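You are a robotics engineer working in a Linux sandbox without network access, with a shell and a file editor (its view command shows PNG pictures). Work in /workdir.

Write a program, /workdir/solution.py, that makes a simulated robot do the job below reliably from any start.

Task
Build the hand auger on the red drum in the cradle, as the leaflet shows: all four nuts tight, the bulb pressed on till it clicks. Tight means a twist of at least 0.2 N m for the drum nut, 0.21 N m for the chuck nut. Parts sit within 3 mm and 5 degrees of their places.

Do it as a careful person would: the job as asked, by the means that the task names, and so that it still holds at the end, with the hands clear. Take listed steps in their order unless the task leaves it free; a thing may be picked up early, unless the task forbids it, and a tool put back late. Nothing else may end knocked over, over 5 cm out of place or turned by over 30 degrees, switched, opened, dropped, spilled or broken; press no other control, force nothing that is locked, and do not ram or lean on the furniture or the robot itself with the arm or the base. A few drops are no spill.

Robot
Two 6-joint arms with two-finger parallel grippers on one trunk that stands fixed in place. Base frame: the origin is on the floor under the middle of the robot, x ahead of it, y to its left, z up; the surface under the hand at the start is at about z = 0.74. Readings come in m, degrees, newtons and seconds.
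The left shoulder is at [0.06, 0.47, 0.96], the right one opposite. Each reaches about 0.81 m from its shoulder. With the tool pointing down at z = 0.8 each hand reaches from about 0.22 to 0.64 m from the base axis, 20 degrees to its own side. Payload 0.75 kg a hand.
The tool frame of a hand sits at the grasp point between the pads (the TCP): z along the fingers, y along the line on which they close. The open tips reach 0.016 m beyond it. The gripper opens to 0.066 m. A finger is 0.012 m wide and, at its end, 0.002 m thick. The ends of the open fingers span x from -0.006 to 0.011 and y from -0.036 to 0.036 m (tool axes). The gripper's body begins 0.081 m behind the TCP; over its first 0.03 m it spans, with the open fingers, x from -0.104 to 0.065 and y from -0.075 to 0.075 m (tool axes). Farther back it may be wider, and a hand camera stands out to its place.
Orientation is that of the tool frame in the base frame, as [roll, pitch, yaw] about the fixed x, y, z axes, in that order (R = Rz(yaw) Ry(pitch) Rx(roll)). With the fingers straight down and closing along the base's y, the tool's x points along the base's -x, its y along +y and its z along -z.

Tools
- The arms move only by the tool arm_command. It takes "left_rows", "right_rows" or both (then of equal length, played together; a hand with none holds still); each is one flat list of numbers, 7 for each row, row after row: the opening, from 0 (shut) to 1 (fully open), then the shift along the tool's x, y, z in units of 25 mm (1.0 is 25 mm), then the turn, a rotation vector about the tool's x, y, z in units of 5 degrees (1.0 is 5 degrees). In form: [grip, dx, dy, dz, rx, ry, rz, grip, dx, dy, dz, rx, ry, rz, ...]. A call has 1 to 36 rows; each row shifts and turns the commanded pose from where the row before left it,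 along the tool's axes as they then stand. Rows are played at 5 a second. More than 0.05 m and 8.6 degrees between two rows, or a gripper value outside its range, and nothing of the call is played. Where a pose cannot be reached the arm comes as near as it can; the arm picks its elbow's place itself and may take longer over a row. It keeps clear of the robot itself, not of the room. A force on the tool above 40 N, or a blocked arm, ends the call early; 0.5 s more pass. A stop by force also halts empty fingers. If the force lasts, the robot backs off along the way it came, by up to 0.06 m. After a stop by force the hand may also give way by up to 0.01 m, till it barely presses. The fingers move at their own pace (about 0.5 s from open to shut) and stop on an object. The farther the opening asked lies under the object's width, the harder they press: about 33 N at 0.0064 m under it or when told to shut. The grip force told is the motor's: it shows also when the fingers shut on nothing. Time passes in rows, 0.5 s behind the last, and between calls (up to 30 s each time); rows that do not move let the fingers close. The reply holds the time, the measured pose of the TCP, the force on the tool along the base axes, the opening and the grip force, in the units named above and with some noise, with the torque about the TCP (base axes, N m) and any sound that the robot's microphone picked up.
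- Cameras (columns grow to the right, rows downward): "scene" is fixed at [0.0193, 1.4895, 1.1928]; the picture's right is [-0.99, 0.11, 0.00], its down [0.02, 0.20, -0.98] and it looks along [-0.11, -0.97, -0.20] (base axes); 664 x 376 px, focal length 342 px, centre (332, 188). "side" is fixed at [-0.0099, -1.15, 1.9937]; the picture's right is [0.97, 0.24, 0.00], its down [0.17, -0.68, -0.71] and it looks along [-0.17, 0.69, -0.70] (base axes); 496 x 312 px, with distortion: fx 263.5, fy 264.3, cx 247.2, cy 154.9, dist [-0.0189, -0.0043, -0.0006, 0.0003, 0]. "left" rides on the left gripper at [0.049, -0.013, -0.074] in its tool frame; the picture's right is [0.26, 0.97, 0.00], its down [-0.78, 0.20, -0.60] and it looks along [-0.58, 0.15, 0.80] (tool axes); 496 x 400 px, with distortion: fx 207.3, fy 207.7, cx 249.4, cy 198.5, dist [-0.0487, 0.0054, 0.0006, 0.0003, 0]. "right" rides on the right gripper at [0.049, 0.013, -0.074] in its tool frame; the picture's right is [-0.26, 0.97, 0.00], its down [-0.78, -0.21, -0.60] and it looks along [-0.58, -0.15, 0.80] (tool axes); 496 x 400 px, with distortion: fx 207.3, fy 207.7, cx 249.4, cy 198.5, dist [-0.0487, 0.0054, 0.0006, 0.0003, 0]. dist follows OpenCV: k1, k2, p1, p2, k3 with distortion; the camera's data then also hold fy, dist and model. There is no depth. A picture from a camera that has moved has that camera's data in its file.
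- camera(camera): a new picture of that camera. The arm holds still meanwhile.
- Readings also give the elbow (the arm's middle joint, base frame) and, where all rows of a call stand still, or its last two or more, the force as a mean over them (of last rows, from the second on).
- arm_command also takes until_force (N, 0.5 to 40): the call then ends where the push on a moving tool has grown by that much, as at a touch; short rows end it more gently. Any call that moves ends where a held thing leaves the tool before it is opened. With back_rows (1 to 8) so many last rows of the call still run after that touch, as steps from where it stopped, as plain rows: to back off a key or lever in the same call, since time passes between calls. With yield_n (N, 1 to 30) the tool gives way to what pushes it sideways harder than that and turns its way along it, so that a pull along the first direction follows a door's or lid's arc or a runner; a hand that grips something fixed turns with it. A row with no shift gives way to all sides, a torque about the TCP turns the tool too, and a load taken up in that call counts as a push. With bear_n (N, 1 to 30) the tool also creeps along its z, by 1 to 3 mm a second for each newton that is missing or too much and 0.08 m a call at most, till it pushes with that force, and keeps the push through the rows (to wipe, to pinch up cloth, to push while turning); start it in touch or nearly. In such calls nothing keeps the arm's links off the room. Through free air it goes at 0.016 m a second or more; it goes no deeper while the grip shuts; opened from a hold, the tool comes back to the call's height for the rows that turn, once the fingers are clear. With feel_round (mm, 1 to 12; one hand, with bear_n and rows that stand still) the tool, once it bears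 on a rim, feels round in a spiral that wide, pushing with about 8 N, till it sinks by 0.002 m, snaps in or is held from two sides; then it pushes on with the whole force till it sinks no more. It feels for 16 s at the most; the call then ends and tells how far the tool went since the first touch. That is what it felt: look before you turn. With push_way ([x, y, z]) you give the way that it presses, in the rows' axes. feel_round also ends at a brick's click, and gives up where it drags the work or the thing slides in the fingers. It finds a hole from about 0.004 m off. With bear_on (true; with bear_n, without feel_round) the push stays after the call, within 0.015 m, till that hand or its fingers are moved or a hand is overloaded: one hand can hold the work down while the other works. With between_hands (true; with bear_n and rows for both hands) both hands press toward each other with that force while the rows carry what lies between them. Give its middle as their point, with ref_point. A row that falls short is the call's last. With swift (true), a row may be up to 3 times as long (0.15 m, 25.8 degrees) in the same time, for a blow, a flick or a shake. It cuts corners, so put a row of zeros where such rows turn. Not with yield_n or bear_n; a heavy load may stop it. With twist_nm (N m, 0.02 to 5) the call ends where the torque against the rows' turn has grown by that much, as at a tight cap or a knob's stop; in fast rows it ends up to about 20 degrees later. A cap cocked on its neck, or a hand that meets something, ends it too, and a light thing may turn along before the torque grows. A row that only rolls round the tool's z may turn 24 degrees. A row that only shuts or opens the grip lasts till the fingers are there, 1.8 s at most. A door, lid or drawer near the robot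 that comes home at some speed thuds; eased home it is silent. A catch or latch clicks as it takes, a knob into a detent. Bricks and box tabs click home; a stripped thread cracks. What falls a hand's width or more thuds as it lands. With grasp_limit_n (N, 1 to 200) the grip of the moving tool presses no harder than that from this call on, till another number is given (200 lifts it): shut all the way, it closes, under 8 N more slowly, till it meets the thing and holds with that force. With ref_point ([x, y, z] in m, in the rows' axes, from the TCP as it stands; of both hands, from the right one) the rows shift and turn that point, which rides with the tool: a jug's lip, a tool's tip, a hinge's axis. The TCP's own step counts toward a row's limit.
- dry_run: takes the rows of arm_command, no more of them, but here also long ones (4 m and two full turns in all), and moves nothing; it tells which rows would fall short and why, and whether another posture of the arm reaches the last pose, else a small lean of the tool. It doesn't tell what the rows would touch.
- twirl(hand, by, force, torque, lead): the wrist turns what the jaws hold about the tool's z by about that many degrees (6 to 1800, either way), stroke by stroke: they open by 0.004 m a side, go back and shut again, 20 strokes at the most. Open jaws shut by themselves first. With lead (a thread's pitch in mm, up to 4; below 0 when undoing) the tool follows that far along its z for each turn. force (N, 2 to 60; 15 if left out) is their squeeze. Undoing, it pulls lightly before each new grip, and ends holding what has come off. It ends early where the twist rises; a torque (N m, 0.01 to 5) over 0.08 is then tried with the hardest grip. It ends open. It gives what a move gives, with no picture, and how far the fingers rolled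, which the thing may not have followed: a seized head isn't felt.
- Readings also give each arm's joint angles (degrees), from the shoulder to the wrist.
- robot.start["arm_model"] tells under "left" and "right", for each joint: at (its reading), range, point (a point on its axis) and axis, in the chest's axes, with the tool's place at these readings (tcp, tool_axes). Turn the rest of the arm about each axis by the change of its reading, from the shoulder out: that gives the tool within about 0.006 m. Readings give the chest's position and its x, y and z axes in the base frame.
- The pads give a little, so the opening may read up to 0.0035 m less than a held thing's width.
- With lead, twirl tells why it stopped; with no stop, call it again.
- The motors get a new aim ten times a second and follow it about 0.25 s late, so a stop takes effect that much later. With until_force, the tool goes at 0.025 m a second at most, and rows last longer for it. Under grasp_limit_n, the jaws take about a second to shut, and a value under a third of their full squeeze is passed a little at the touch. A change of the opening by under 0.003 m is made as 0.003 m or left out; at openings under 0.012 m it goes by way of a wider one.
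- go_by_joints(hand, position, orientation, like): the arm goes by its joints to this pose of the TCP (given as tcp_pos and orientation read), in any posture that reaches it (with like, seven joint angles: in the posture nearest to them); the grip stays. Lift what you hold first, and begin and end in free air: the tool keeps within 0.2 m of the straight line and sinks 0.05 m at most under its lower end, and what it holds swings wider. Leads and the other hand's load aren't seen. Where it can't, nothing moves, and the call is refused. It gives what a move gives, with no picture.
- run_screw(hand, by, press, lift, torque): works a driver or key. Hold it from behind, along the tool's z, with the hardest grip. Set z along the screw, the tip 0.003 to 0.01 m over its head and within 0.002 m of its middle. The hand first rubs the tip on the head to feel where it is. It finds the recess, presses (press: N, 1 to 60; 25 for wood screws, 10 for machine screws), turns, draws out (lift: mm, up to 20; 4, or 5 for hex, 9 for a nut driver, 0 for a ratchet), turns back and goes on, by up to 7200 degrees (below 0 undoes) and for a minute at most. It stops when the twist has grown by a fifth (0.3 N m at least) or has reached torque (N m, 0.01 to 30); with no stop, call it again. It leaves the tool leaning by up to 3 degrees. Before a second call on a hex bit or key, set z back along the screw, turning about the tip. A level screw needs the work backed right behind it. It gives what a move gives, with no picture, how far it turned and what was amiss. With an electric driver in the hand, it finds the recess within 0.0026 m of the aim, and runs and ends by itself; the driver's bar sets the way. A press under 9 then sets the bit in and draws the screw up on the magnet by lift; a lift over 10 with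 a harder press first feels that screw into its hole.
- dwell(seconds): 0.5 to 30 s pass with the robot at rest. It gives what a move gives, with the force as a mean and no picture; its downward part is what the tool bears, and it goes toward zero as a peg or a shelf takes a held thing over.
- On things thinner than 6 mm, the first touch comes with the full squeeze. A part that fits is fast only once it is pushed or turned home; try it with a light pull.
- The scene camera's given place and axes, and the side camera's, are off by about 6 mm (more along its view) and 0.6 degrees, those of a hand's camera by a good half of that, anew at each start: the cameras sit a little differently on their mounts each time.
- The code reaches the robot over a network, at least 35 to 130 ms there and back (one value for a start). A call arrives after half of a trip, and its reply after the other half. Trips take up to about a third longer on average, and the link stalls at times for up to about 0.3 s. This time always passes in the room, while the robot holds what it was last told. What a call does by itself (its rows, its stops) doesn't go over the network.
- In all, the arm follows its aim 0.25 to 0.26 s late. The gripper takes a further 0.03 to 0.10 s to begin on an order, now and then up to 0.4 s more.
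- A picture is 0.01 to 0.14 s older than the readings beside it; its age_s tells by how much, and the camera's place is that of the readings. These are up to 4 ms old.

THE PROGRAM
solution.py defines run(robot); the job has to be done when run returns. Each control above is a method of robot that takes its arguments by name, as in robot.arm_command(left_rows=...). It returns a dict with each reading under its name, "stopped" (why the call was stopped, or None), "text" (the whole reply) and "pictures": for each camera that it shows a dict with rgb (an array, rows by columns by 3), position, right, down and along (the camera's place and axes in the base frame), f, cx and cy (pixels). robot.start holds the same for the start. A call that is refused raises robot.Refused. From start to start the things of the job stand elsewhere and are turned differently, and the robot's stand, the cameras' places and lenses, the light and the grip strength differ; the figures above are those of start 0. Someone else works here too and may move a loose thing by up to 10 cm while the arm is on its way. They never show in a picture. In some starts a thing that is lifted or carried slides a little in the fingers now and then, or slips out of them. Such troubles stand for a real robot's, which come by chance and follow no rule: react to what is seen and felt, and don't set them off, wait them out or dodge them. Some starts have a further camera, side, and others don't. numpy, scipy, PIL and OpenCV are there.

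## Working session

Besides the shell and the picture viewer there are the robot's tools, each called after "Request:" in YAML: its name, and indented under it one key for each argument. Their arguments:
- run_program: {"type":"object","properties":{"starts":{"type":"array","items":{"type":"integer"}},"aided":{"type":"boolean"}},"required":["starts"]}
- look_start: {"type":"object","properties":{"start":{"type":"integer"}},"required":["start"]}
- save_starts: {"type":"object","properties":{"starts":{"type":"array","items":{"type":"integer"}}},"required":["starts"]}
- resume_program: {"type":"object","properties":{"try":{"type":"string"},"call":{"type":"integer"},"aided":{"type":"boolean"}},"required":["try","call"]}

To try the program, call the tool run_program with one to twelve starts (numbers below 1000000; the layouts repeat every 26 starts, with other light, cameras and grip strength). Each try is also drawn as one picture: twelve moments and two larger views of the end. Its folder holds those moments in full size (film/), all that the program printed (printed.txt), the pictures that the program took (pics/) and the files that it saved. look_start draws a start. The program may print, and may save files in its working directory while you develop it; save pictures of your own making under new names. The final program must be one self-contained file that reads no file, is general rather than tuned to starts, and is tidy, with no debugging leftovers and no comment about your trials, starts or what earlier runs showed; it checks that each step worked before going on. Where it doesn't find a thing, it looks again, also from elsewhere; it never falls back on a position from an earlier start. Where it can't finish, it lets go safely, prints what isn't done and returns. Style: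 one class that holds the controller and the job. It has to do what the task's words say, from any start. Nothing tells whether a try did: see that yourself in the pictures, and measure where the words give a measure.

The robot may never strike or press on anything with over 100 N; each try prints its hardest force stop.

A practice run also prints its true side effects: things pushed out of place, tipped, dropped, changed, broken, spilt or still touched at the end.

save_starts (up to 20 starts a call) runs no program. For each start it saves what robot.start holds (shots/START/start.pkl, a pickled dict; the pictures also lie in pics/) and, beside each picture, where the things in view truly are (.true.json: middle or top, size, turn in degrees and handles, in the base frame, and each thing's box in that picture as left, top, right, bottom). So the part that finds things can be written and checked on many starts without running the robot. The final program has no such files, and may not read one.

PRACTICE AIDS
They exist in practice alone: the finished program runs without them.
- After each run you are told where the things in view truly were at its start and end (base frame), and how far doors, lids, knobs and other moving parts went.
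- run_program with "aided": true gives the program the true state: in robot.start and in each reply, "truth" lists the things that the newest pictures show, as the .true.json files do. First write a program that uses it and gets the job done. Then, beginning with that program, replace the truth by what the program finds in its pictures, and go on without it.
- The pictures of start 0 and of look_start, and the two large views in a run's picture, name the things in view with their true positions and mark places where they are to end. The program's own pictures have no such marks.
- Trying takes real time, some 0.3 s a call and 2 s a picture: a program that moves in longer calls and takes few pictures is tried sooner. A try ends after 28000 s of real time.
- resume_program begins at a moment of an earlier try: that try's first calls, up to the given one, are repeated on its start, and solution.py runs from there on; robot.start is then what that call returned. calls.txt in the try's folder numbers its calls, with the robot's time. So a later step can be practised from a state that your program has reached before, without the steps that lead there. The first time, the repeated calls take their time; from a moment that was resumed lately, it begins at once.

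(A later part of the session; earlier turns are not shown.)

```bash
cd /workdir; cat dev/job_2.py
```

```text
    # ------------------------------------------------------------ putting parts on the drum

    def add(self, thing, seat):
        """Counts a part as built in, at a place in the drum's frame."""
        thing.seat, thing.place = seat, self.drum.place @ seat

    def built(self, but):
        """The shape of what has been built, without the coil."""
        return [solid for thing in self.things if thing.seat is not None and thing.kind is not COIL and thing is not but
                for solid in placed(thing.kind.shape, thing.seat)]

    def post_witness(self, arm, target):
        """Brings the other hand's camera to where it sees a point from the side; tells that arm, or None."""
        other, space = self.other(arm), self.space(hand=arm)
        self.set_grip(other, OPENING, 0)
        ahead = heading(self.tool(arm)[:3, 1]) - 90
        for swing in sorted((-30, -15, 0, 15, 30), key=lambda s: abs(wrap(heading(target - other.shoulder) + s - ahead - 90, 180))):
            tool = self.vantage(other, target, swing, 42, 0, np.array([-0.02, 0, 0.085]), space)
            if tool is not None and np.linalg.norm(tool[:3, 3] - target) < 0.2:
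                self.travel(other, tool, alone=False)
                return other
        return None

    def inspect(self, arm, witness=None, part=None):
        """Fits the drum's place as an arm reckons it and the cable's place in the drum.

        With them goes the held part's place in the fingers, or else the seat of a part that has been put on.
        """
        views = [self.look(looker) for looker in (arm, witness) if looker]
        tool, shape, thing, middle = self.tool(arm), self.built(part), arm.held, pose(self.drum.place[:3, 3] + UP * 0.1)
        coil = next((other for other in self.things if other.kind is COIL and other.seat is not None), None)
        fingers = [(FINGERS[k], tool @ pose([0, side * arm.opening / 2, 0])) for k, side in enumerate((1, -1))]

        def layout(x):
            drum, items = nudged(self.drum.place, x), []
            bodies = [(shape, drum)] + ([(CABLE, drum @ pose([*x[6:8], coil.seat[2, 3]]))] if coil else [])
            bodies += [(thing.kind.shape, tool @ self.regrasped(thing, x[8:14]) @ thing.grasp)] if thing else []
            bodies += [(part.kind.shape, drum @ nudged(part.seat, x[8:14]))] if part else []
            for view in views:
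                eye = inverse(view.pose if view.arm is arm else nudged(middle, x[14:]) @ inverse(middle) @ view.pose)
                seen = [(solids, eye @ place) for solids, place in bodies]
                screens = view.screens + [(solids, eye @ place) for solids, place in fingers if view.arm is not arm]
                items += [(view, *body, screens + [other for other in seen if other is not body]) for body in seen]
            return items

        loose = [0.3 * MM, 0.3 * MM, 3 * MM, 0.3, 0.3, 3] if part else [MM, 0.4 * MM, MM, 0.5, 1, 0.5]
        slack = min(CABLE_SLACK.get(other.kind.name, 2 * MM) for other in self.things if other.seat is not None)
        spread = [2 * MM] * 3 + [0.4, 0.4, 2] + [slack] * 2 + loose + [3 * MM] * 3 + [0.5] * 3
        start, found = np.zeros(20), None
        start[6:8] = np.clip(coil.seat[:2, 3], -slack, slack) if coil else 0
        if witness:
            view, solids, place, screens = next(item for item in layout(start) if item[0].arm is witness)
            shift = best_shift(view, contour(view, solids, place, screens, 4), 14)[0]
            start[14:17] = -view.pose[:3, :2] @ shift * place[2, 3] / view.focal[0]
        for yaw in (0, -2.5, 2.5):
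            start[5] = yaw
            result = fit(layout, spread, (7, 5, 3, 2, 1.5, 1.5), start)
            found = result if found is None or result.scores[0] > found.scores[0] else found
            if found.scores[0] > 0.6:
                break
        if thing:
            thing.grasp = self.regrasped(thing, found.x[8:14]) @ thing.grasp
        if part:
            self.add(part, nudged(part.seat, found.x[8:14] * [0, 0, 1, 0, 0, 1]))
        if coil:
            self.add(coil, pose([*found.x[6:8], coil.seat[2, 3]]))
        found.site = nudged(self.drum.place, found.x)
        return found

    def on_cable(self, seat):
        """A seat moved sideways onto the cable."""
        coil = next(thing for thing in self.things if thing.kind is COIL)
        return pose([*coil.seat[:2, 3], seat[2, 3]], seat[:3, :3])

    def dock(self, arm, witness, seat, level, depth, cable=False, mouth=0.0, turning=(0.5, 0.5, 0.5)):
        """Lines the held part up above a level where it meets something, and lowers it past that by some depth.

        The seat is its place in the drum's frame, the level a height above that, and the mouth the height on the part that
        meets the other thing. It tells the tool's pose for the part on its seat.
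        """
        thing, site = arm.held, self.drum.place
        for attempt in range(6):
            if attempt or -self.miss(arm, site @ seat @ inverse(thing.grasp), PAD)[2] > level + 0.012:
                self.line(arm, pose(UP * (level + 0.006)) @ site @ seat @ inverse(thing.grasp), 0.012)
                if self.gauge_grasp(arm) > 0.003:
                    self.line(arm, pose(UP * (level + 0.006)) @ site @ seat @ inverse(thing.grasp), 0.012)
            site = self.inspect(arm, witness).site
            seat = self.on_cable(seat) if cable else seat
            goal, point = site @ seat @ inverse(thing.grasp), carry(thing.grasp, UP * mouth)
            goal = pose(polar(0.3 * MM * max(attempt - 1, 0), heading(goal[:3, 1]) + 90 + 160 * attempt)) @ goal
            self.settle(arm, pose(UP * (level + 0.003)) @ goal, point, 0.4 * MM, turning=turning)
            left = self.lower(arm, pose(UP * (level - depth)) @ goal, point, 0.005)
            if left < depth - 0.004:
                return goal
        raise Trouble(f'the {thing.kind.name} does not go on')

    def target(self, thing):
        """The goal of a part on the drum."""
        step = thing.step
        return self.goal(thing, self.drum.place @ step.seat, step.low, step.high, thing.kind is GRIP)

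    def present(self, thing):
        """Fetches a part and holds it above its seat; tells the arm, and the seat turned as the part is."""
        goal = self.target(thing)
        arm = self.fetch(thing, goal)
        return arm, thing.step.seat @ self.bring(arm, goal)

    def seated(self, thing, seat, slack=0.0025):
        """Looks whether a part sits at a seat or within some slack of it; if so it counts as built in."""
        place = thing.place
        self.add(thing, seat)
        if self.view_work(thing).scores[-1] > 0.8 * thing.kind.least and abs(thing.seat[2, 3] - seat[2, 3]) < slack:
            self.add(thing, pose([*thing.seat[:2, 3], seat[2, 3]], thing.seat[:3, :3] if thing.kind is GRIP else seat[:3, :3]))
            return True
        thing.place, thing.seat = place, None
        return False

    def let_be(self, arm, seat, margin=0.008, slack=0.0025):
        """Lets go of the held part on the drum and checks that it has got to its seat."""
        thing = arm.held
        self.release(arm, self.drum.place @ seat, margin)
        if not self.seated(thing, seat, slack):
            thing.place = None
            raise Trouble(f'the {thing.kind.name} does not sit in its place')

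    def seat_coil(self, thing):
        arm, seat = self.present(thing)
        tool, foot = self.drum.place @ seat @ inverse(thing.grasp), thing.grasp[:3, 3]
        for attempt in range(5):
            self.line(arm, pose(UP * 0.03) @ tool, 0.008)
            self.gauge_grasp(arm)
            tool = pose(polar(1.5 * MM * (attempt > 1), 120 * attempt)) @ self.drum.place @ seat @ inverse(thing.grasp)
            self.settle(arm, pose(UP * 0.026) @ tool, foot, 0.7 * MM, 2 * MM)
            if self.lower(arm, pose(-UP * 0.004) @ tool, foot, 0.012) < 0.014:
                return self.let_be(arm, seat, 0.025, 0.004)
        raise Trouble('the coil does not go into the drum')

    def seat_cover(self, thing):
        arm, seat = self.present(thing)
        witness = self.post_witness(arm, self.drum.place[:3, 3] + UP * 0.07)
        tool = self.dock(arm, witness, seat, 0.13, 0.055, True, 0.06)
        self.lower(arm, pose(UP * 0.035) @ tool, thing.grasp[:3, 3])
        tool = self.dock(arm, witness, seat, 0.0205, 0.01, turning=(0.5, 0.5, 1.5))
        if self.lower(arm, pose(-UP * 0.004) @ tool, thing.grasp[:3, 3], 0.008) > 0.007:
            raise Trouble('the cover does not go down onto the drum')
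        self.let_be(arm, np.eye(4), 0.012)

    def slide_on(self, thing):
        """Puts a part over the cable and slides it down to its seat."""
        arm, seat = self.present(thing)
        witness = self.post_witness(arm, self.drum.place[:3, 3] + UP * (thing.step.level - 0.015))
        tool = self.dock(arm, witness, seat, thing.step.level - seat[2, 3], 0.009, thing.kind is COLLET)
        body, space = hand_points(arm.side, thing.kind.width + 0.008), self.space()
        heights = np.arange(0, thing.step.low, 0.002)
        low = next((z for z in heights if clearance(space, pose(UP * z) @ tool[None], body) > 2 * MM), thing.step.low)
        self.lower(arm, pose(UP * (low or -0.004)) @ tool, thing.grasp[:3, 3], 0.012)
        self.let_be(arm, pose(UP * 0.006 * (thing.kind is CHUCK)) @ seat, slack=0.004 if thing.kind is CHUCK else 0.003)

    def plan_swing(self, thing):
        """The arm, the poses of its shut fingers and the angle for the next push on the pistol grip's handle."""
        now, space, best = heading(thing.seat[:3, 0]), self.space([thing]), (np.inf,)
        ahead = wrap(HANDLE - now)
        for whole, most in product((ahead, ahead - np.copysign(360, ahead)), (100, 40)):
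            sweep = np.clip(whole, -most, most)
            angles = now + np.sign(sweep) * np.linspace(-18.5, abs(sweep) - 11.5, 3 + int(abs(sweep) / 5))
            for arm, swing, tilt in product(self.arms, (-60, -30, 0, 30, 60), (10, 25, 40, 55)):
                azimuth = heading(self.drum.place[:3, 3] - arm.shoulder) + swing
                path = np.array([hand_at(carry(self.drum.place, polar(0.085, angle, thing.seat[2, 3] + 0.024)), TIP, azimuth, tilt)
                                 for angle in angles])
                cost = self.stance(arm, path[None], 0, space)[0] + abs(whole - sweep) / 30 + abs(whole) / 50 + tilt / 50
                if cost < best[0] and misses(carry(inverse(thing.place) @ path[0], hand_points(arm.side, 0)), GRIP.posts):
                    best = cost, arm, path, sweep
        if best[0] == np.inf:
            raise Trouble('the handle of the pistol grip is out of reach')
        return best[1:]

    def swing_handle(self, thing):
        """Pushes the pistol grip's handle round with the shut fingers till it points as in the leaflet."""
        for attempt in range(10):
            self.view_work(thing)
            if abs(wrap(HANDLE - heading(thing.seat[:3, 0]))) < 2 + 0.2 * attempt:
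                return
            arm, path, sweep = self.plan_swing(thing)
            self.set_grip(arm, 0, 0)
            self.travel(arm, pose(UP * 0.025) @ path[0])
            self.line(arm, path[0], 0.01)
            self.settle(arm, path[0], TIP, MM, tries=2)
            self.follow(arm, [self.joints(arm, tool) for tool in path[1:]], 0.008)
            self.line(arm, pose(UP * 0.025 + 0.004 * unit((path[-2] - path[-1])[:3, 3])) @ self.tool(arm), 0.012)
            self.add(thing, thing.seat @ pose(rotation=turn('z', sweep)))
        raise Trouble('the pistol grip does not point as in the leaflet')

    def view_work(self, thing):
        """Looks at a part that has been put on and fits its seat."""
        arms = sorted(self.arms, key=lambda arm: np.linalg.norm(arm.shoulder - thing.place[:3, 3]) + 0.1 * arm.parked)
        space = self.space()
        for swings, arm, tilt in product(((0, 20, -20), (45, -45, 70, -70)), arms, (35, 50, 20)):
            tools = (self.vantage(arm, thing.place[:3, 3], swing, tilt, 0, np.array([-0.02, 0, 0.1]), space) for swing in swings)
            tool = next((tool for tool in tools if tool is not None), None)
            if tool is not None:
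                self.set_grip(arm, OPENING, 0)
                self.travel(arm, tool)
                return self.inspect(arm, part=thing)
        raise Trouble(f'the {thing.kind.name} cannot be looked at')

    def bear(self, arm, tool, point, forces, give):
        """Pushes down at a pose with growing forces till something snaps; tells whether it did, or None if the tool slid off."""
        q, snapped = self.joints(arm, tool), False
        for force in forces:
            self.drive(arm, [(q, -UP * (force - 2)), (q, -UP * force)], 2)
            miss = self.miss(arm, tool, point)
            snapped = any(sound in self.reply['text'] for sound in ('snap', 'click'))
            if snapped or np.linalg.norm(miss[:3]) > give:
                snapped = snapped or None
                break
        self.drive(arm, [(arm.q, -UP * force * share) for share in (0.6, 0.3, 0)])
        return snapped

    def set_bulb(self, thing):
        """Sets the bulb on the cable's end, and tries with a light push that it is borne there."""
        arm, seat = self.present(thing)
        witness = self.post_witness(arm, self.drum.place[:3, 3] + UP * (CABLE_TOP - 0.02))
        for _ in range(3):
            tool = self.dock(arm, witness, seat, CABLE_TOP - seat[2, 3], 0.006, True)
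            if self.bear(arm, pose(UP * 0.0025) @ tool, thing.grasp[:3, 3], (3, 5), 0.008) is not None:
                return self.let_be(arm, self.on_cable(pose(UP * 0.0025) @ seat), slack=0.006)
            self.line(arm, pose(UP * 0.022) @ tool, 0.008)
            self.gauge_grasp(arm)
        raise Trouble('the bulb does not go onto the cable')

    def press_bulb(self, thing):
        """Pushes on the bulb's top with the shut fingertips till it clicks."""
        top, best = UP * BULB.shape[0].outline[-1, 1], (np.inf,)
        for arm, swing, tilt in product(self.arms, (0, -25, 25), (15, 25, 35, 45, 55)):
            azimuth = heading(thing.place[:3, 3] - arm.shoulder) + swing
            path = np.array([hand_at(carry(thing.place, top) + UP * rise, TIP, azimuth, tilt) for rise in (0, 0.03)])
            cost = self.stance(arm, path[None], 0, self.space([thing]))[0] + tilt / 40 + abs(swing) / 50
            best = min(best, (cost, arm, azimuth, tilt), key=lambda way: way[0])
        if best[0] == np.inf:
            raise Trouble('the bulb is out of reach')
        _, arm, azimuth, tilt = best
        for _ in range(3):
            self.set_grip(arm, 0.03, 0)
            self.travel(arm, hand_at(carry(thing.place, top) + UP * 0.012, TIP, azimuth, tilt))
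            site = self.inspect(arm, self.post_witness(arm, thing.place[:3, 3]), thing).site
            tool = hand_at(carry(site @ thing.seat, top), TIP, azimuth, tilt)
            self.set_grip(arm, 0, 0)
            self.settle(arm, pose(UP * 0.004) @ tool, TIP, 0.7 * MM)
            snapped = self.bear(arm, tool, TIP, range(4, 31, 3), 0.006)
            self.line(arm, pose(UP * 0.025) @ tool, 0.01)
            if snapped:
                return self.add(thing, self.on_cable(thing.step.seat))
        raise Trouble('the bulb does not click on')
```

```bash
cd /workdir; cat dev/job_3.py dev/job_4.py dev/job_5.py
```

```text
    # ------------------------------------------------------------ turning nuts

    def start_nut(self, thing):
        """Sets a drum nut on its stud, where it slides down to the start of its thread, and runs it down."""
        if thing.seat is None:
            arm, seat = self.present(thing)
            self.dock(arm, None, seat, 0.015, 0.012)
            self.let_be(arm, pose(UP * 0.0055) @ thing.step.seat, 0.006, 0.003)
        self.roll_nut(thing)

    def plan_roll(self, thing):
        """The arm, and the facing, lean and side of a finger's flank, that best roll a drum nut along its rim."""
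        top = carry(self.drum.place, [*thing.seat[:2, 3], STUD_TOP])
        outward, best = heading(top - self.drum.place[:3, 3]), (np.inf,)
        ways = list(product(outward + np.arange(-60, 61, 5), (-56, -52, -48, -44, -40, 40, 44, 48, 52, 56), (1, -1)))
        paths = np.array([[flank_at(top + polar(NUT.width / 2, facing) + polar(along, facing - 90), facing, lean, side)
                           for along in np.sign(lean) * np.array([-0.011, 0.015])] for facing, lean, side in ways])
        for arm in self.arms:
            costs = self.stance(arm, paths, 0, self.space([thing]))
            costs += [3 * abs(np.cos(np.radians(facing - heading(top - arm.shoulder)))) + abs(abs(lean) - 48) / 20
                      for facing, lean, _ in ways]
            best = min(best, (costs.min(), arm, *ways[costs.argmin()]), key=lambda way: way[0])
        if best[0] == np.inf:
            raise Trouble('a drum nut is out of reach')
        return best[1:]

    def roll_nut(self, thing):
        """Runs a drum nut down its stud by stroking its rim with the flank of the shut fingers."""
        arm, facing, lean, side = self.plan_roll(thing)
        first, last = sorted(np.sign(lean) * np.array([-0.011, 0.015]))
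        site, push = self.drum.place, -polar(5.5, facing)

        def tool(along, gap, rise=0.0):
            top = carry(site, [*thing.seat[:2, 3], STUD_TOP + rise])
            return flank_at(top + polar(NUT.width / 2 + gap, facing) + polar(along, facing - 90), facing, lean, side)

        def cycle(start, end):
            steps = [(end, 0.003, 0.0)] + [(along, 0.005, 0.0) for along in np.linspace(end, start, 3)] + [(start, -0.002, push / 2)]
            steps += [(along, -0.002, push) for along in np.linspace(start, end, 4)]
            return [(self.joints(arm, tool(along, gap)), force) for along, gap, force in steps]

        self.park(self.other(arm))
        self.set_grip(arm, 0, 0)
        self.travel(arm, tool(last, 0.008, 0.025))
        site = self.inspect(arm, part=thing).site
        self.line(arm, tool(last, 0.007), 0.01)
        self.settle(arm, tool(last, 0.005), FLANK * [1, side, 1], MM, tries=2)
        long, short = cycle(first, last), cycle(first + 0.006, last - 0.006)
        for _ in range(int(np.clip(thing.seat[2, 3] - NUT_SEAT - 0.0007, 0, 0.0043) / 0.00085)):
            if not self.drive(arm, 3 * (long[2:] + long[:2])):
                break
            self.rebase(arm, long[1][0], 0.3)
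        for _ in range(5):
            if not self.drive(arm, 4 * short):
                break
        self.drive(arm, short[:2])
        self.line(arm, tool(first, 0.01, 0.025), 0.012)
        self.add(thing, pose([*thing.seat[:2, 3], NUT_SEAT]))

    def plan_pinch(self, thing, middle, point, shortest, longest, tips, tilts=(0, 8, 16, 25, 32, 39, 45, 50)):
        """The (cost, arm, tilt, azimuths) of the best clockwise stroke of the fingers about an upright axis.

        It shuns strokes that would wedge a leaning finger in between a drum nut and the cover.
        """
        best, space = (np.inf,), self.space([thing])
        for arm, tilt in product(self.arms, tilts):
            azimuths = heading(middle - arm.shoulder) + np.arange(150, -151, -3)
            tools = np.array([[hand_at(middle + UP * rise, point, azimuth, tilt) for rise in (0, 0.03)] for azimuth in azimuths])
            costs = self.stance(arm, tools, thing.kind.width + 0.005, space, tips)
            if thing.kind is NUT:
                wedging = abs(wrap(azimuths - heading(middle - self.drum.place[:3, 3]) - 90)) < 45
                costs += wedging * tilt / 6
            for count in range(shortest // 3 + 1, longest // 3 + 2):
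                worst = np.lib.stride_tricks.sliding_window_view(costs, count).max(1)
                cost = worst.min() + tilt / 30 + 4 * np.log(longest / (3 * count - 3))
                best = min(best, (cost, arm, tilt, azimuths[worst.argmin():][:count]), key=lambda way: way[0])
        return best

    def twist(self, arm):
        """The clockwise twist on what the fingers hold, from the last joint's torque."""
        along = self.tool(arm)[:3, 2]
        return (self.reply[arm.name + '_ft_torque'] @ along + 0.07) / along[2]

    def stroke(self, arm, path, push, rows):
        """Turns the hand along some joint readings; tells the twist felt after each few rows."""
        twists = np.full(-(-len(path) // rows), -np.inf)
        for k in range(len(twists)):
            if not self.drive(arm, [(q, push) for q in path[k * rows:][:rows]]):
                break
            twists[k] = self.twist(arm)
        return twists

    def wrench(self, arm, thing, path, push, rows, idle):
        """Grips a nut and turns it, till the twist is ample or the fingers lose it; tells the twists beyond the idle ones."""
        self.set_grip(arm, 0, 3)
        twists = []
        for k, base in enumerate(idle):
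            if arm.opening < thing.kind.width - 0.003 or max(twists, default=0) > 0.36:
                break
            twists.append(self.stroke(arm, path[k * rows:][:rows], push, rows)[0] - base)
        self.set_grip(arm, thing.kind.width + 0.008)
        return twists or [0.0]

    def tighten_nut(self, thing):
        """Tightens a drum nut with the fingertips; where the cover is in their way, they slide down it to the nut.

        It tells whether the nut has borne the twist that is asked for.
        """
        top = carry(self.drum.place, [*thing.seat[:2, 3], STUD_TOP])
        ways = [(*self.plan_pinch(thing, top - UP * depth, TIP, 9, 27, tips), aim, push)
                for depth, tips, aim, push in ((0.008, MM, 0.007, 0.0), (0.0025, -MM, 0.005, -3 * UP))]
        way = ways[int(ways[1][0] + 3 < ways[0][0])]
        if way[0] == np.inf:
            raise Trouble('a drum nut is out of reach')
        _, arm, tilt, azimuths, depth, push = way
        azimuths = np.linspace(azimuths[0], azimuths[-1], len(azimuths) // 2 + 2)

        def tool(azimuth, rise):
            return hand_at(top + UP * rise + polar(MM, azimuth), TIP, azimuth, tilt)

        def path(rise):
            return [self.joints(arm, tool(azimuth, rise)) for azimuth in azimuths[1:]]

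        self.park(self.other(arm))
        self.set_grip(arm, NUT.width + 0.008, 0)
        self.travel(arm, tool(azimuths[0], 0.012))
        peaks, idle = [], self.stroke(arm, path(0.012), 0.0, 1)
        while len(peaks) < 3 + (tilt > 20) or len(peaks) < 7 and sorted(peaks)[-3] < 0.25:
            self.line(arm, tool(azimuths[0], 0.007), 0.01)
            top = carry(self.inspect(arm, part=thing).site, [*thing.seat[:2, 3], STUD_TOP])
            self.add(thing, pose([*thing.seat[:2, 3], NUT_SEAT]))
            if len(peaks) == 3 and max(peaks) < 0.15:
                break
            self.settle(arm, tool(azimuths[0], 0.003), TIP, 0.7 * MM, tries=3)
            self.drive(arm, [(self.joints(arm, tool(azimuths[0], -rise)), push) for rise in (MM, depth, depth)])
            peaks.append(max(self.wrench(arm, thing, path(-depth), push, 1, idle)))
            self.lift(arm, depth + 0.008, 0.008)
        self.lift(arm, 0.02)
        return sorted(peaks)[-2] > 0.2

    def fasten_nut(self, thing):
        for _ in range(3):
            if self.tighten_nut(thing):
                return
            self.roll_nut(thing)
        raise Trouble('a drum nut does not get tight')

    def screw_chuck(self, thing):
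        """Screws the chuck nut down, stroke by stroke, till it is tight."""
        middle = self.drum.place[:3, 3] + UP * (SHOULDER + 0.02)
        cost, *way = self.plan_pinch(thing, middle, PAD, 30, 180, 2 * MM)
        if cost == np.inf:
            raise Trouble('the chuck nut is out of reach')
        arm, tilt, azimuths = way
        azimuths, turned, hard = azimuths[::2], 0, 0
        self.park(self.other(arm))
        self.set_grip(arm, CHUCK.width + 0.012, 0)
        self.travel(arm, hand_at(middle + UP * 0.03, PAD, azimuths[0], tilt))
        self.line(arm, hand_at(middle, PAD, azimuths[0], tilt), 0.012)
        middle = carry(self.inspect(arm, part=thing).site, UP * (SHOULDER + 0.02))
        path, rows, idle = [self.joints(arm, hand_at(middle, PAD, azimuth, tilt)) for azimuth in azimuths], 3, None
        while hard < 3 and turned < 3500:
            self.settle(arm, self.tool(arm, path[0]), PAD, MM, tries=2)
            if idle is None:
                idle = self.stroke(arm, path[1:], 0.0, rows)
                done = len(path)
            else:
                twists = self.wrench(arm, thing, path[1:], -1.5 * UP, rows, idle)
                done, hard = rows * len(twists), hard + 1 if np.percentile(twists, 70) > 0.17 else 0
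            self.follow(arm, path[:done][::-1])
            turned += 6 * done
        self.lift(arm, 0.03)
        if hard < 3 or not self.seated(thing, thing.step.seat):
            raise Trouble('the chuck nut does not get tight')

    # ------------------------------------------------------------ finding things

    def sweep(self, shift):
        """Pictures of the whole table from well above everything."""
        views, space = [], self.space()
        for arm in self.arms:
            for x, y, tilt in ((0.5, 0.34, 15), (0.49, 0.11, 18), (0.4, 0.09, 0), (0.28, 0.09, 0), (0.28, 0.34, 0), (0.4, 0.34, 0)):
                tools = np.array([pose([x - back, (y + shift) * arm.side, z], attitude(0, tilt))
                                  for z in (1.0, 1.03, 1.06) for back in (0, 0.02, 0.04)])
                costs = strain(backward(arm, pose(-arm.offsets[6:9]) @ tools) - arm.offsets[:6])
                fit_for_use = (costs < 2) & (self.room(arm, tools, hand_points(arm.side, OPENING), space) > 0.025)
                if fit_for_use.any():
                    views.append(self.look_from(arm, tools[fit_for_use.argmax()]))
        return views

    def find_drum(self, views):
        """Tells the drum from the other red things, and takes the views that show it as its first sightings."""
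        best = 0.55, None
        for view in views:
            label(view)
        for place in candidates(views, DRUM, False, True)[:3]:
            for view in best_views(DRUM, place, views)[:2]:
                found = sight(view, DRUM.shape, inverse(view.pose) @ place, 40, range(-60, 60, 6))
                if found.score > best[0] and abs((view.pose @ found.place)[2, 3] - RIM) < 0.03:
                    best = found.score, view.pose @ found.place
        if best[1] is not None:
            self.drum.place = pose([*best[1][:2, 3], RIM], turn('z', wrap(heading(best[1][:3, 0]), 120)))
            for view in views:
                if likeness(view, DRUM, self.drum.place)[1] > 0.6:
                    self.sight_drum(view, 40, range(-12, 13, 4))

    def spot(self, kind, views, allowed):
        """The best rated place of a part of some kind, standing or lying."""
        best = Bag(rating=0.0)
        for toppled in (False, True) if kind.posts[0, 2] < 0.02 else (False,):
            for place in candidates(views, kind, toppled, allowed)[:3 if toppled or kind.period else 6]:
                raised = self.boards[tuple(np.searchsorted(GRID[k][:-1], place[k, 3]) for k in (0, 1))]
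                best = max(best, weigh(kind, pose(UP * (BOARD - TABLE) * raised) @ place, views), key=lambda found: found.rating)
        return best

    def locate(self, views):
        """Finds the table, the loose parts and the clutter in some views; tells the parts about which it is in doubt."""
        for view in views:
            view.pose = self.eye(view.arm, view.q)
            label(view)
        self.table, self.boards = table_top(votes(views, TABLE + 0.004))
        fixed, doubtful = [thing for thing in self.things if thing.seat is not None], []
        allowed = self.table & (stamp(bare_space(), posts_of(DRUM, self.drum.place))[..., 2] > 0) & (abs(SPOTS[..., 1]) < 0.6)
        for view, thing in product(views, fixed):
            blank(view, thing.kind, thing.place)
        for thing in sorted((part for part in self.parts if part.seat is None), key=lambda part: -part.kind.bulk):
            found = self.spot(thing.kind, views, allowed)
            thing.place, thing.rating = found.place if found.rating > 0.4 else None, found.rating
            doubtful += [thing] * int(found.rating < 0.54)
            for view in views if thing.place is not None else ():
                blank(view, thing.kind, thing.place)
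        taken = stamp(bare_space(), np.vstack([posts_of(thing.kind, thing.place) for thing in self.things]))[..., :8].min(2) < 0.006
        self.clutter = clutter_of(views, self.table & ~taken, self.boards & ~taken)
        return doubtful

    def survey(self, wanted, views=()):
        """Looks over the table, again from elsewhere as long as one of some parts is in doubt."""
        views = list(views) or self.sweep(0)
        for shift in (0.08, -0.05, None):
            doubtful = self.locate(views)
            if shift is None or not any(thing is other for thing, other in product(wanted, doubtful)):
                return
            views += self.sweep(shift)

    def close_views(self, thing):
        """Two pictures of a loose part from close by, along clear lines of sight."""
        height, space, views = thing.kind.posts[:, 4].max(), self.space(), []
        middle = carry(thing.place, thing.kind.posts[:, :3].mean(0) * [1, 1, 0] + UP * 0.3 * height)
        spot, others = np.array([-0.02, 0, 0.05 + thing.kind.bulk + 0.25 * height + 0.02]), self.space([thing])
        for arm in sorted(self.arms, key=lambda arm: np.linalg.norm(arm.shoulder - middle)):
            for swing, tilt in ((-30, 25), (30, 25), (0, 10), (-30, 45), (30, 45), (0, -15), (-65, 35), (65, 35), (0, 55)):
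                tool = self.vantage(arm, middle, swing, tilt, 0, spot, space)
                if tool is not None and gaps(others, np.linspace(carry(tool, arm.mount[:3, 3]), middle, 20)[:-2]).min() > MM:
                    views.append(self.look_from(arm, tool))
                    label(views[-1])
                if len(views) == 2:
                    return views
        return views

    def find(self, thing):
        """Fits the places of a loose part and its neighbours from close by; if it is gone, the table is surveyed anew."""
        for _ in range(3):
            if thing.place is None:
                self.survey([thing])
            if thing.place is None:
                break
            views = self.close_views(thing)
            for other in (other for other in self.things if other is not thing):
                if other.seat is None and apart(other.place, thing.place)[0] < 0.08 + other.kind.bulk:
                    found = weigh(other.kind, other.place, views)
                    other.place = found.place if found.rating > 0.55 else other.place
                for view in views:
                    blank(view, other.kind, other.place)
            near = np.linalg.norm(SPOTS[..., :2] - thing.place[:2, 3], axis=2) < 0.02 + thing.kind.bulk
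            found = max(weigh(thing.kind, thing.place, views), self.spot(thing.kind, views, near), key=lambda found: found.rating)
            thing.place, thing.rating = found.place if found.rating > thing.kind.least else None, found.rating
            if thing.place is not None:
                return
        raise Trouble(f'the {thing.kind.name} is not to be seen')

    # ------------------------------------------------------------ the whole job

    def prepare(self):
        """Gauges the cameras and the arms, and finds the drum and the parts."""
        for arm in self.arms:
            self.gauge_camera(arm)
        views = []
        for shift in (0, 0.08, -0.05):
            if self.drum.place is None:
                views += self.sweep(shift)
                self.find_drum(views)
        if self.drum.place is None:
            raise Trouble('the drum is not to be seen')
        self.survey(self.parts[:2], views)
        for arm in self.arms[::-1]:
            self.gauge_arm(arm)
        self.survey(self.parts, views)

    def recover(self):
        """Takes the hands up and off the work, and stands on the table what one of them holds."""
        for arm in sorted(self.arms, key=lambda arm: bool(arm.held)):
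            if arm.held:
                place = self.tool(arm) @ arm.held.grasp
                if np.hypot(*(place - self.drum.place)[:2, 3]) < 0.1:
                    step = arm.held.step
                    self.line(arm, pose(UP * max(RIM + step.seat[2, 3] + step.high - place[2, 3], 0)) @ self.tool(arm), 0.012)
                self.put_back(arm)
            elif not arm.parked:
                self.set_grip(arm, arm.opening + 0.006)
                self.lift(arm, 0.03)
            self.park(arm)

    def persist(self, action, *things):
        """Does a step; after trouble, it recovers and tries the step again."""
        for left in (2, 1, 0):
            try:
                return action(*things)
            except (Trouble, self.robot.Refused):
                if not left:
                    raise
            try:
                self.recover()
            except Trouble:
                self.recover()

    def steps(self):
        coil, cover, *nuts, ring, grip, collet, chuck, bulb = self.parts
        return [('find the parts', self.prepare), ('move hemmed-in parts', self.gather), ('lay the coil in', self.seat_coil, coil),
                ('move hemmed-in parts', self.gather), ('put the cover on', self.seat_cover, cover),
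                *[(f'run drum nut {k + 1} down', self.start_nut, nut) for k, nut in enumerate(nuts)],
                *[(f'tighten drum nut {k + 1}', self.fasten_nut, nut) for k, nut in enumerate(nuts)],
                ('put the thrust ring on', self.slide_on, ring), ('put the pistol grip on', self.slide_on, grip),
                ('point the pistol grip as in the leaflet', self.swing_handle, grip),
                ('put the collet on', self.slide_on, collet), ('put the chuck nut on', self.slide_on, chuck),
                ('tighten the chuck nut', self.screw_chuck, chuck), ('put the bulb on', self.set_bulb, bulb),
                ('press the bulb home', self.press_bulb, bulb), ('check how the pistol grip points', self.swing_handle, grip)]

    def run(self):
        steps = self.steps()
        try:
            while steps:
                self.persist(*steps[0][1:])
                steps.pop(0)
            print('The auger is built.')
        except (Trouble, self.robot.Refused) as trouble:
            print(f'Stopped: {trouble}. Not done:', '; '.join(step[0] for step in steps))
        for _ in range(2):
            try:
                return self.recover()
            except (Trouble, self.robot.Refused) as trouble:
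                print(f'The hands are not clear yet: {trouble}.')
```

```bash
cd /workdir; cat dev/kin.py dev/hand.py dev/space.py dev/shapes.py dev/sight.py
```

```text
# ---------------------------------------------------------------- the arms

UPPER_ARM, FOREARM, HAND = np.array([0.0595, 0.0, 0.3]), 0.3, 0.1997
LOWEST = np.array([-105, -50, 16, -170, 8, -172.0])
HIGHEST = np.array([105, 68, 145, 170, 123, 172.0])
STIFFNESS = np.array([1.9, 1.9, 3.3, 0.7, 1.1, 0.4])
FRICTION = np.array([0.28, 2.2, 1.6, 0.1, 0.24, 0.05])
IDLE_TORQUE = np.array([0, -0.6, -0.1, 0, 0, 0])
SAG = np.array([0, 2.3, 0.7, 1.0, -1.0, 0])
ONSET = np.array([0.05, 0.03, 0.2, 0.3, 0.3, 0.3])
DOWN = np.diag([-1.0, 1.0, -1.0])
OPENING = 0.066


def chain(arm, q):
    """The elbow, the wrist, the six joint axes and the tool's pose at some joint angles."""
    waist = turn('z', q[0])
    elbow = arm.shoulder + waist @ turn('y', q[1]) @ UPPER_ARM
    forearm = waist @ turn('y', q[1] + q[2]) @ turn('z', q[3])
    wrist = elbow + FOREARM * forearm[:, 2]
    tool = forearm @ turn('y', q[4]) @ turn('z', q[5])
    axes = np.array([UP, waist[:, 1], waist[:, 1], forearm[:, 2], forearm[:, 1], tool[:, 2]])
    return elbow, wrist, axes, pose(wrist + HAND * tool[:, 2], tool)


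def forward(arm, q):
    return chain(arm, q)[3]


def jacobian(arm, q, point=(0, 0, 0)):
    """Shift (m) of a point of the tool and turn (degrees) of the tool for a degree of each joint."""
    elbow, wrist, axes, tool = chain(arm, q)
    levers = carry(tool, point) - np.array([arm.shoulder, arm.shoulder, elbow, wrist, wrist, wrist])
    return np.vstack([np.radians(np.cross(axes, levers)).T, axes.T])


def backward(arm, tool):
    """Joint angles for a tool pose, or for each in a list; they are not numbers where the arm is too short."""
    x, y, z = (tool[..., :3, 3] - HAND * tool[..., :3, 2] - arm.shoulder).T
    upper, kink = np.linalg.norm(UPPER_ARM), np.arctan2(UPPER_ARM[0], UPPER_ARM[2])
    cosine = (x * x + y * y + z * z - upper ** 2 - FOREARM ** 2) / (2 * upper * FOREARM)
    bend, waist = np.arccos(np.where(abs(cosine) < 1, cosine, np.nan)), np.arctan2(y, x)
    lean = np.arctan2(np.hypot(x, y), z) - np.arctan2(FOREARM * np.sin(bend), upper + FOREARM * cosine)
    c, s, axes = np.cos(waist), np.sin(waist), tool[..., :3, :3].T
    out, aside = c * axes[:, 0] + s * axes[:, 1], c * axes[:, 1] - s * axes[:, 0]
    c, s = np.cos(lean + bend), np.sin(lean + bend)
    under, along = c * out - s * axes[:, 2], s * out + c * axes[:, 2]
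    return np.degrees([waist, lean - kink, bend + kink, np.arctan2(aside[2], under[2]), np.arccos(np.clip(along[2], -1, 1)),
                       np.arctan2(along[1], -along[0])]).T


def strain(q):
    """How badly an arm does fine work at some joint angles: stretched, with a straight wrist or near a joint's end."""
    cost = np.maximum(45 - q[..., 2], 0) / 15 + np.maximum(27 - q[..., 2], 0) / 4
    cost = cost + np.maximum(30 - q[..., 4], 0) / 10 + abs(q[..., 3]) / 120
    cost = cost + np.maximum(abs(q) - HIGHEST + 12, 0)[..., 3:].sum(-1) / 6
    return np.where(((LOWEST < q) & (q < HIGHEST)).all(-1), cost, np.inf)


def attitude(azimuth, tilt, roll=0.0):
    """A tool that points down, leant by tilt so that its fingers point toward the azimuth, then rolled."""
    return turn('z', azimuth) @ turn('y', -tilt) @ DOWN @ turn('z', roll)


def between(a, b, share):
    change = spin_of(b[:3, :3] @ a[:3, :3].T)
    return nudged(a, share * np.r_[b[:3, 3] - a[:3, 3], change])


def apart(a, b):
    """Distance (m) and angle (degrees) between two poses."""
    cosine = (np.trace(a[:3, :3].T @ b[:3, :3]) - 1) / 2
    return np.linalg.norm(a[:3, 3] - b[:3, 3]), np.degrees(np.arccos(np.clip(cosine, -1, 1)))


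# ---------------------------------------------------------------- the gripper

FINGERS = [[hull([(x, side * y, z) for x, y, z in [(-3.1, 0, 16), (6.65, 0, 16), (-3.1, 1.9, 16), (6.65, 1.9, 16),
                                                    (-27, 6.6, -50), (22, 6.6, -50), (-27, 31, -50), (20, 31, -50)]]),
            hull([(x, side * y, z) for x, z in [(12, -24), (27, -33), (32, -42), (30, -51), (24, -75), (-22, -75), (-27, -50)]
                  for y in (1.6 - z / 10, 34)])] for side in (1, -1)]
FINGER_EDGES = [[wire([(-3.75, side * 0.13, 14.2), (-19, side * 4.4, -28)], [(-0.7, 0, 16), (4.2, 0, 16)],
                      [(7.2, side * 3.2, 13.1), (11.7, side * 13.1, -9.2)])] for side in (1, -1)]


def box_points(x, y, z, spacing):
    """Points (m) on the faces of a box whose spans are given in mm."""
    lines = [np.linspace(low, high, int(np.ceil(abs(high - low) / spacing)) + 1) for low, high in (x, y, z)]
    points = np.stack(np.meshgrid(*lines), -1).reshape(-1, 3)
    return points[((points == points.min(0)) | (points == points.max(0))).any(1)] * MM


def finger_points():
    depths = [-75, -50, -33, -20, 16]
    bounds = [(-22, -27, -21, -16.1, -3.1), (24, 32, 27, 13.9, 6.7), (9, 6.6, 4.9, 3.6, 0), (34, 34, 25, 17.9, 1.9)]
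    slices = []
    for z in (16, 12, 8, 3, -2, -8, -14, -20, -27, -34, -42, -50, -62, -75):
        x0, x1, y0, y1 = (np.interp(z, depths, bound) for bound in bounds)
        slices.append(box_points((x0, x1), (y0, y1), (z, z), 6 if z > -25 else 11))
    return np.vstack(slices)


FINGER_POINTS = finger_points()
BODY_POINTS = {side: np.vstack([box_points(*spans, 12) for spans in [
    ((-15, 33), (-75, 75), (-105, -75)), ((-40, 25), (-25, 25), (-225, -105)),
    ((-110, -40), (-21, 21), (-140, -85)), ((42, 66), (-24 * side, 0), (-92, -69))]]) for side in (1, -1)}
FOREARM_RADIUS = 0.042
HAND_BALLS = np.array([(0, 0, 0, 35), (0, 0, -45, 60), (0, 0, -90, 80), (-80, 0, -110, 45), (0, 0, -150, 50), (0, 0, -210, 50)]) * MM
PAD, NIP, TIP = np.array([[1, 0, 7], [3, 0, 12.5], [6.65, 0, 16]]) * MM
FLANK = np.array([0.4, 11.6, -6]) * MM


def hand_points(side, opening):
    finger = FINGER_POINTS + [0, opening / 2, 0]
    return np.vstack([finger, finger * [1, -1, 1], BODY_POINTS[side]])


def finger_places(mount, opening):
    """The poses of the two fingers in the hand camera's frame."""
    return [inverse(mount) @ pose([0, side * opening / 2, 0]) for side in (1, -1)]


def fit_mount(views, mount):
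    """The hand camera's true pose on the tool, from pictures of the fingers at several openings, the widest first."""
    def moved(x):
        return nudged(mount, np.r_[x[:3] * MM, x[3:]])

    def layout(x):
        return [(view, shape, place, ()) for view in views
                for shape, place in zip(FINGER_EDGES, finger_places(moved(x), view.opening))]

    wide, narrow = (cv2.GaussianBlur(view.rgb, (0, 0), 1) + 1 for view in views[:2])
    gain = np.median((narrow / wide).reshape(-1, 3), axis=0)
    change = np.minimum(4 * np.linalg.norm(narrow / gain - wide, axis=2), 100).astype(np.float32)
    tip, seen = np.array([0.002, 0, 0.016]), []
    for view, shape, place, _ in layout(np.zeros(6))[2:4]:
        shift = best_shift(Bag(rgb=cv2.merge([change] * 3)), contour(view, shape, place), 16)[0]
        seen.append(project(view, carry(place, tip)) + shift)
    spread = np.array([3, 3, 3, 0.2, 0.2, 0.2])
    rough = least_squares(lambda x: np.r_[(np.array([project(view, carry(place, tip)) for view, _, place, _ in layout(x)[2:4]])
                                           - seen).ravel(), x / spread], np.zeros(6)).x
    found = fit(layout, 2 * spread, (3, 2, 1.5, 1.2), rough)
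    return moved(found.x), found.score


def hand_at(place, point, azimuth, tilt):
    """The tool's pose that has a point of the tool at a place."""
    rotation = attitude(azimuth, tilt)
    return pose(place - rotation @ point, rotation)


def flank_at(place, facing, lean, side):
    """The tool's pose that has a finger's outer flank upright at a place, seen from an azimuth, and leant along it."""
    normal, along = unit(np.array([0, side, 0.441])), unit(np.array([0, -0.441 * side, 1]))
    inward, down = -polar(1, facing), turn('z', facing) @ turn('x', -lean) @ -UP
    rotation = np.c_[inward, down, np.cross(inward, down)] @ np.c_[normal, along, np.cross(normal, along)].T
    return pose(place - rotation @ (FLANK * [1, side, 1]), rotation)


# ---------------------------------------------------------------- room

GRID_STEP, FAR = 0.004, 0.07
GRID = [np.arange(low, high, GRID_STEP, dtype=np.float32) for low, high in ((0.1, 0.86), (-0.7, 0.7), (0.736, 1.06))]
TABLE = 0.740


def bare_space():
    """Distances, up to FAR, from the robot's stand."""
    return np.repeat(np.minimum(np.maximum(GRID[0][:, None, None] - 0.165, GRID[2] - 0.9), FAR), len(GRID[1]), 1)


def stamp(space, posts):
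    """Puts upright cylinders (x, y, radius, foot, top) into a grid of distances."""
    for x, y, radius, foot, top in posts:
        spans = (x - radius, x + radius), (y - radius, y + radius), (foot, top)
        box = tuple(slice(*np.searchsorted(line, (low - FAR, high + FAR))) for line, (low, high) in zip(GRID, spans))
        xs, ys, zs = (line[part] for line, part in zip(GRID, box))
        radial, upright = np.hypot(xs[:, None, None] - x, ys[:, None] - y) - radius, np.maximum(zs - top, foot - zs)
        np.minimum(space[box], np.maximum(radial.astype(np.float32), upright.astype(np.float32)), out=space[box])
    return space


def gaps(space, points):
    """How far each point is from what stands on the table."""
    cells = (points.reshape(-1, 3) - [line[0] for line in GRID]) / GRID_STEP
    return map_coordinates(space, cells.T, order=1, mode='nearest').reshape(points.shape[:-1])


def clearance(space, places, points):
    """How far some points stay from everything, the table included, at each of some places."""
    points = points @ places[:, :3, :3].transpose(0, 2, 1) + places[:, None, :3, 3]
    return np.minimum(gaps(space, points), points[..., 2] - TABLE).min(1)


# ---------------------------------------------------------------- the parts (mm, from the middle of each one's foot)

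RIM, STUD_CIRCLE, HOVER, MARGIN = 0.803, 82.0, 0.04, 0.012
NUT_SEAT, STUD_TOP, COLLAR, SHOULDER, NECK_TOP, CABLE_TOP = 0.0043, 0.0193, 0.0547, 0.1105, 0.1259, 0.177
LUGS, HANDLE, CABLE_SLACK = (0, 120, 240), -111, {'cover': 0.6 * MM, 'collet': 0.25 * MM}
TILTS, AZIMUTHS = np.arange(-45, 141, 5), np.arange(0, 360, 5)
ATTITUDES = np.array([[attitude(azimuth, tilt) for azimuth in AZIMUTHS] for tilt in TILTS])
USUAL = np.tile(((TILTS >= 10) & (TILTS <= 55))[:, None], (2, 1, 1))


def lug(azimuth, low, high):
    outline = [(65.6, 11.7), (65.6, -11.7)] + [polar(9.7, angle)[:2] + [STUD_CIRCLE, 0] for angle in (-90, -45, 0, 45, 90)]
    return hull([turn('z', azimuth) @ [x, y, z] for x, y in outline for z in (low, high)])


def hold(height, width, pad=PAD, aside=0, out=0):
    """A way to grip a part: across a width, with a point of the pads at a height on its axis, aside from that or out along x.

    It lists the tool's poses in the part's frame, by tilt and azimuth.
    """
    points = np.array([polar(aside, azimuth + 90, height) + [out, 0, 0] for azimuth in AZIMUTHS]) * MM
    return Bag(tools=pose(points - ATTITUDES @ pad, ATTITUDES), width=width * MM, pad=pad, aside=aside)


def misses(points, posts):
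    radial = np.hypot(points[:, :1] - posts[:, 0], points[:, 1:2] - posts[:, 1]) - posts[:, 2]
    return np.maximum(radial, np.maximum(points[:, 2:] - posts[:, 4], posts[:, 3] - points[:, 2:])).min() > 0.003


def kind(name, shape, posts, holds=(), tilt=35, period=0, weight=0.0, least=0.45):
    """A kind of part.

    Posts are upright cylinders (x, y, radius, foot, top) that hold it, for keeping clear. It is built in with the first of its
    holds, best with the hand at that tilt; the others get it out of tight places. It looks the same after a turn by its period.
    A close look must rate it at least so well.
    """
    posts = np.array(posts, float) * MM
    for way in holds:
        body = np.vstack([hand_points(1, way.width + MARGIN), BODY_POINTS[-1][-60:]])
        way.clear = np.array([[bool(way.aside) or misses(carry(tool, body), posts) for tool in row[:None if period == 360 else 1]]
                              for row in way.tools])
    return Bag(name=name, shape=shape, posts=posts, holds=holds, width=holds and holds[0].width, tilt=tilt, period=period,
               weight=weight, least=least, bulk=posts[0, 2] + 0.02 * (period == 360))


def around(radius, low, high):
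    return [(*polar(STUD_CIRCLE, azimuth)[:2], radius, low, high) for azimuth in LUGS]


DRUM = kind('drum',
            [lathe([(0, -18.5), (66.9, -18.5), (66.9, 0), (64.7, 0), (64.7, -16.5), (0, -16.5)])]
            + [lug(azimuth, -5.5, 0) for azimuth in LUGS]
            + [lathe([(0, 0), (2.65, 0), (2.65, 18.6), (1.95, 19.3), (0, 19.3)], polar(STUD_CIRCLE, azimuth)) for azimuth in LUGS],
            [(0, 0, 67, -19, 0), (0, 0, 57, -63, -19)] + around(11, -6, 0) + around(3, 0, 19.5)
            + [(x, y, 22, -63, -19) for x in (-37, 37) for y in (-37, 37)]
            + [(x, y, 19, -63, -54) for x in (-26, 0, 26) for y in (-62, 62)], period=120)
COIL = kind('coil',
            [lathe([(38.6, 0), (59.4, 0), (61.2, 1.7), (61.2, 28.6), (59.4, 30.3), (38.6, 30.3)]),
             lathe([(0, 58), (2.6, 58), (2.6, 196), (0, 196)])],
            [(0, 0, 64, 0, 31), (0, 0, 40, 30, 42), (0, 0, 20, 30, 54), (0, 0, 3.2, 0, 196)],
            [hold(175, 5.2)], tilt=25, weight=5.2, least=0.38)
CABLE = COIL.shape[1:]
COVER = kind('cover',
             [lathe([(0, 0), (67, 0), (67, 15.3), (18.5, 50.3), (18.5, 54.7), (12.1, 54.7), (12.1, 110.5), (9.6, 110.5),
                     (9.6, 125.9), (4, 125.9), (4, 90), (0, 90)])]
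             + [lug(azimuth, 0, 4.3) for azimuth in LUGS]
             + [lathe([(0, 4.3), (3.4, 4.3), (3.4, 4.31), (0, 4.31)], polar(STUD_CIRCLE, azimuth)) for azimuth in LUGS],
             [(0, 0, radius, 0, 15.3 + 0.72 * (68.5 - radius)) for radius in (67, 64, 61, 57, 53, 48, 43, 37, 31, 24)]
             + [(0, 0, 18.5, 0, 55), (0, 0, 12.1, 0, 111), (0, 0, 9.6, 0, 126)] + around(10, 0, 4.5),
             [hold(97, 24.2)], tilt=45, period=120, weight=1.0)
RING = kind('ring', [lathe([(12.7, 0), (21, 0), (21, 8.3), (12.7, 8.3)])], [(0, 0, 21, 0, 8.5)],
            [hold(6.5, 42, NIP), hold(7, 8.3, NIP, 16.8), hold(7, 8.3, NIP, -16.8)], tilt=45)
GRIP = kind('grip',
            [lathe([(12.9, 0), (19.1, 0), (19.1, 45), (12.9, 45)]),
             hull([(x, side * y, z) for x, low, high in ((16.5, 11.6, 42.4), (114.5, 0, 25.7)) for side in (1, -1)
                   for y, z in ((11.3, low + 1.5), (11.3, high - 1.5), (9.8, low), (9.8, high))])],
            [(0, 0, 19.3, 0, 45.5)] + [(x, 0, 13, 13 - 0.13 * x, 46 - 0.16 * x) for x in range(26, 110, 10)],
            [hold(28, 38.2), hold(25, 22.6, out=55), hold(18, 22.6, out=95)], tilt=42, period=360, weight=0.8)
COLLET = kind('collet', [lathe([(3.2, 0), (7.9, 0), (7.9, 9.3), (6.4, 14), (3.2, 14)])], [(0, 0, 8, 0, 14)],
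              [hold(7, 15.8, NIP)], tilt=40)
NUT = kind('nut', [lathe([(3.2, 0), (6.4, 0), (6.4, 5.7), (11.6, 5.7), (12.45, 6.5), (12.45, 14.1), (11.6, 15), (3.2, 15)])],
           [(0, 0, 12.5, 5.7, 15), (0, 0, 6.5, 0, 6)], [hold(13, 24.9, NIP)])
CHUCK = kind('chuck', [lathe([(3.8, 0), (15.1, 0), (16, 0.9), (16, 28.8), (8.9, 35.9), (3.8, 35.9)])],
             [(0, 0, 16, 0, 31), (0, 0, 12, 0, 36)], [hold(19, 32), hold(25, 32, NIP)], tilt=40, least=0.3)
BULB = kind('bulb', [lathe([(0, 0), (6.7, 0), (6.7, 12.7), (5.3, 12.7), (9, 22), (11.5, 30), (10.4, 38), (5.4, 45.1), (0, 45.1)])],
            [(0, 0, 12, 20, 47), (0, 0, 7, 0, 20)], [hold(30, 23), hold(32, 23, NIP)], tilt=40, least=0.33)


def upright(place):
    return place[2, 2] > 0.95


def post_points(posts):
    return np.array([[x, y, 0] + polar(radius, angle, z) for x, y, radius, foot, top in posts for angle in range(0, 360, 20)
                     for z in np.linspace(foot, top, 2 + int((top - foot) / 0.02))])


def posts_of(kind, place):
    """The posts that hold a part at a place."""
    if upright(place):
        middles = carry(place, kind.posts[:, :3] * [1, 1, 0])
        return np.c_[middles[:, :2], kind.posts[:, 2], kind.posts[:, 3:] + place[2, 3]]
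    points = carry(place, post_points(kind.posts))
    middle = points[:, :2].mean(0)
    return np.array([[*middle, np.linalg.norm(points[:, :2] - middle, axis=1).max(), TABLE, points[:, 2].max()]])


def step(kind, seat, low, entry, level=0.0):
    """A part's seat in the drum's frame, and the level at which it meets the first tight place.

    It is let go between its seat and low above that, and comes in with its foot at entry.
    """
    return Bag(kind=kind, seat=seat, low=low, high=entry - seat[2, 3], level=level)


STEPS = [step(COIL, pose(-UP * 0.019), 0, 0.036), step(COVER, pose(), 0, 0.195),
         *[step(NUT, pose(polar(STUD_CIRCLE * MM, azimuth, NUT_SEAT)), 0.007, 0.04) for azimuth in LUGS],
         step(RING, pose(UP * COLLAR), 0.035, 0.192, NECK_TOP),
         step(GRIP, pose(UP * (COLLAR + 0.0083), turn('z', HANDLE)), 0.02, 0.192, NECK_TOP),
         step(COLLET, pose(UP * NECK_TOP), 0, 0.192, CABLE_TOP), step(CHUCK, pose(UP * SHOULDER), 0.008, 0.192, CABLE_TOP - 0.03),
         step(BULB, pose(UP * (CABLE_TOP - 0.0085)), 0, 0.196)]


def aimed(view, place, shift):
    """A pose swung about the camera so that it moves by some pixels in the picture."""
    middle = place[:3, 3]
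    axis = np.cross(unit(middle), rays_of(view, project(view, middle) + shift))
    return pose(rotation=spin(np.degrees(axis))) @ place


def edge_score(view, edges):
    if edges.outer.sum() < 8:
        return 0.0
    offset, trust = match_edges(view, edges, 2)
    return (trust * (abs(offset) < 1.5))[edges.outer].mean()


def sight(view, shape, place, reach, yaws=(0,)):
    """A large thing's pose in the camera's frame, from a guess that may be off by reach pixels and by one of some yaws."""
    edges = contour(view, shape, place, view.screens, 5)
    if len(edges.local) < 20:
        return Bag(score=0.0)
    place = aimed(view, place, best_shift(view, edges, reach)[0])
    spread = [0.01, 0.01, 0.015, 4, 4, 4]
    for reaches in ((6, 4), (4, 3, 2, 1.5, 1.5)):
        turned = [place @ pose(rotation=turn('z', yaw)) for yaw in yaws]
        place = max(turned, key=lambda guess: edge_score(view, contour(view, shape, guess, view.screens, 4)))
        found = fit(lambda x: [(view, shape, nudged(place, x), view.screens)], spread, reaches)
        found.place = place = nudged(place, found.x)
    return found
```

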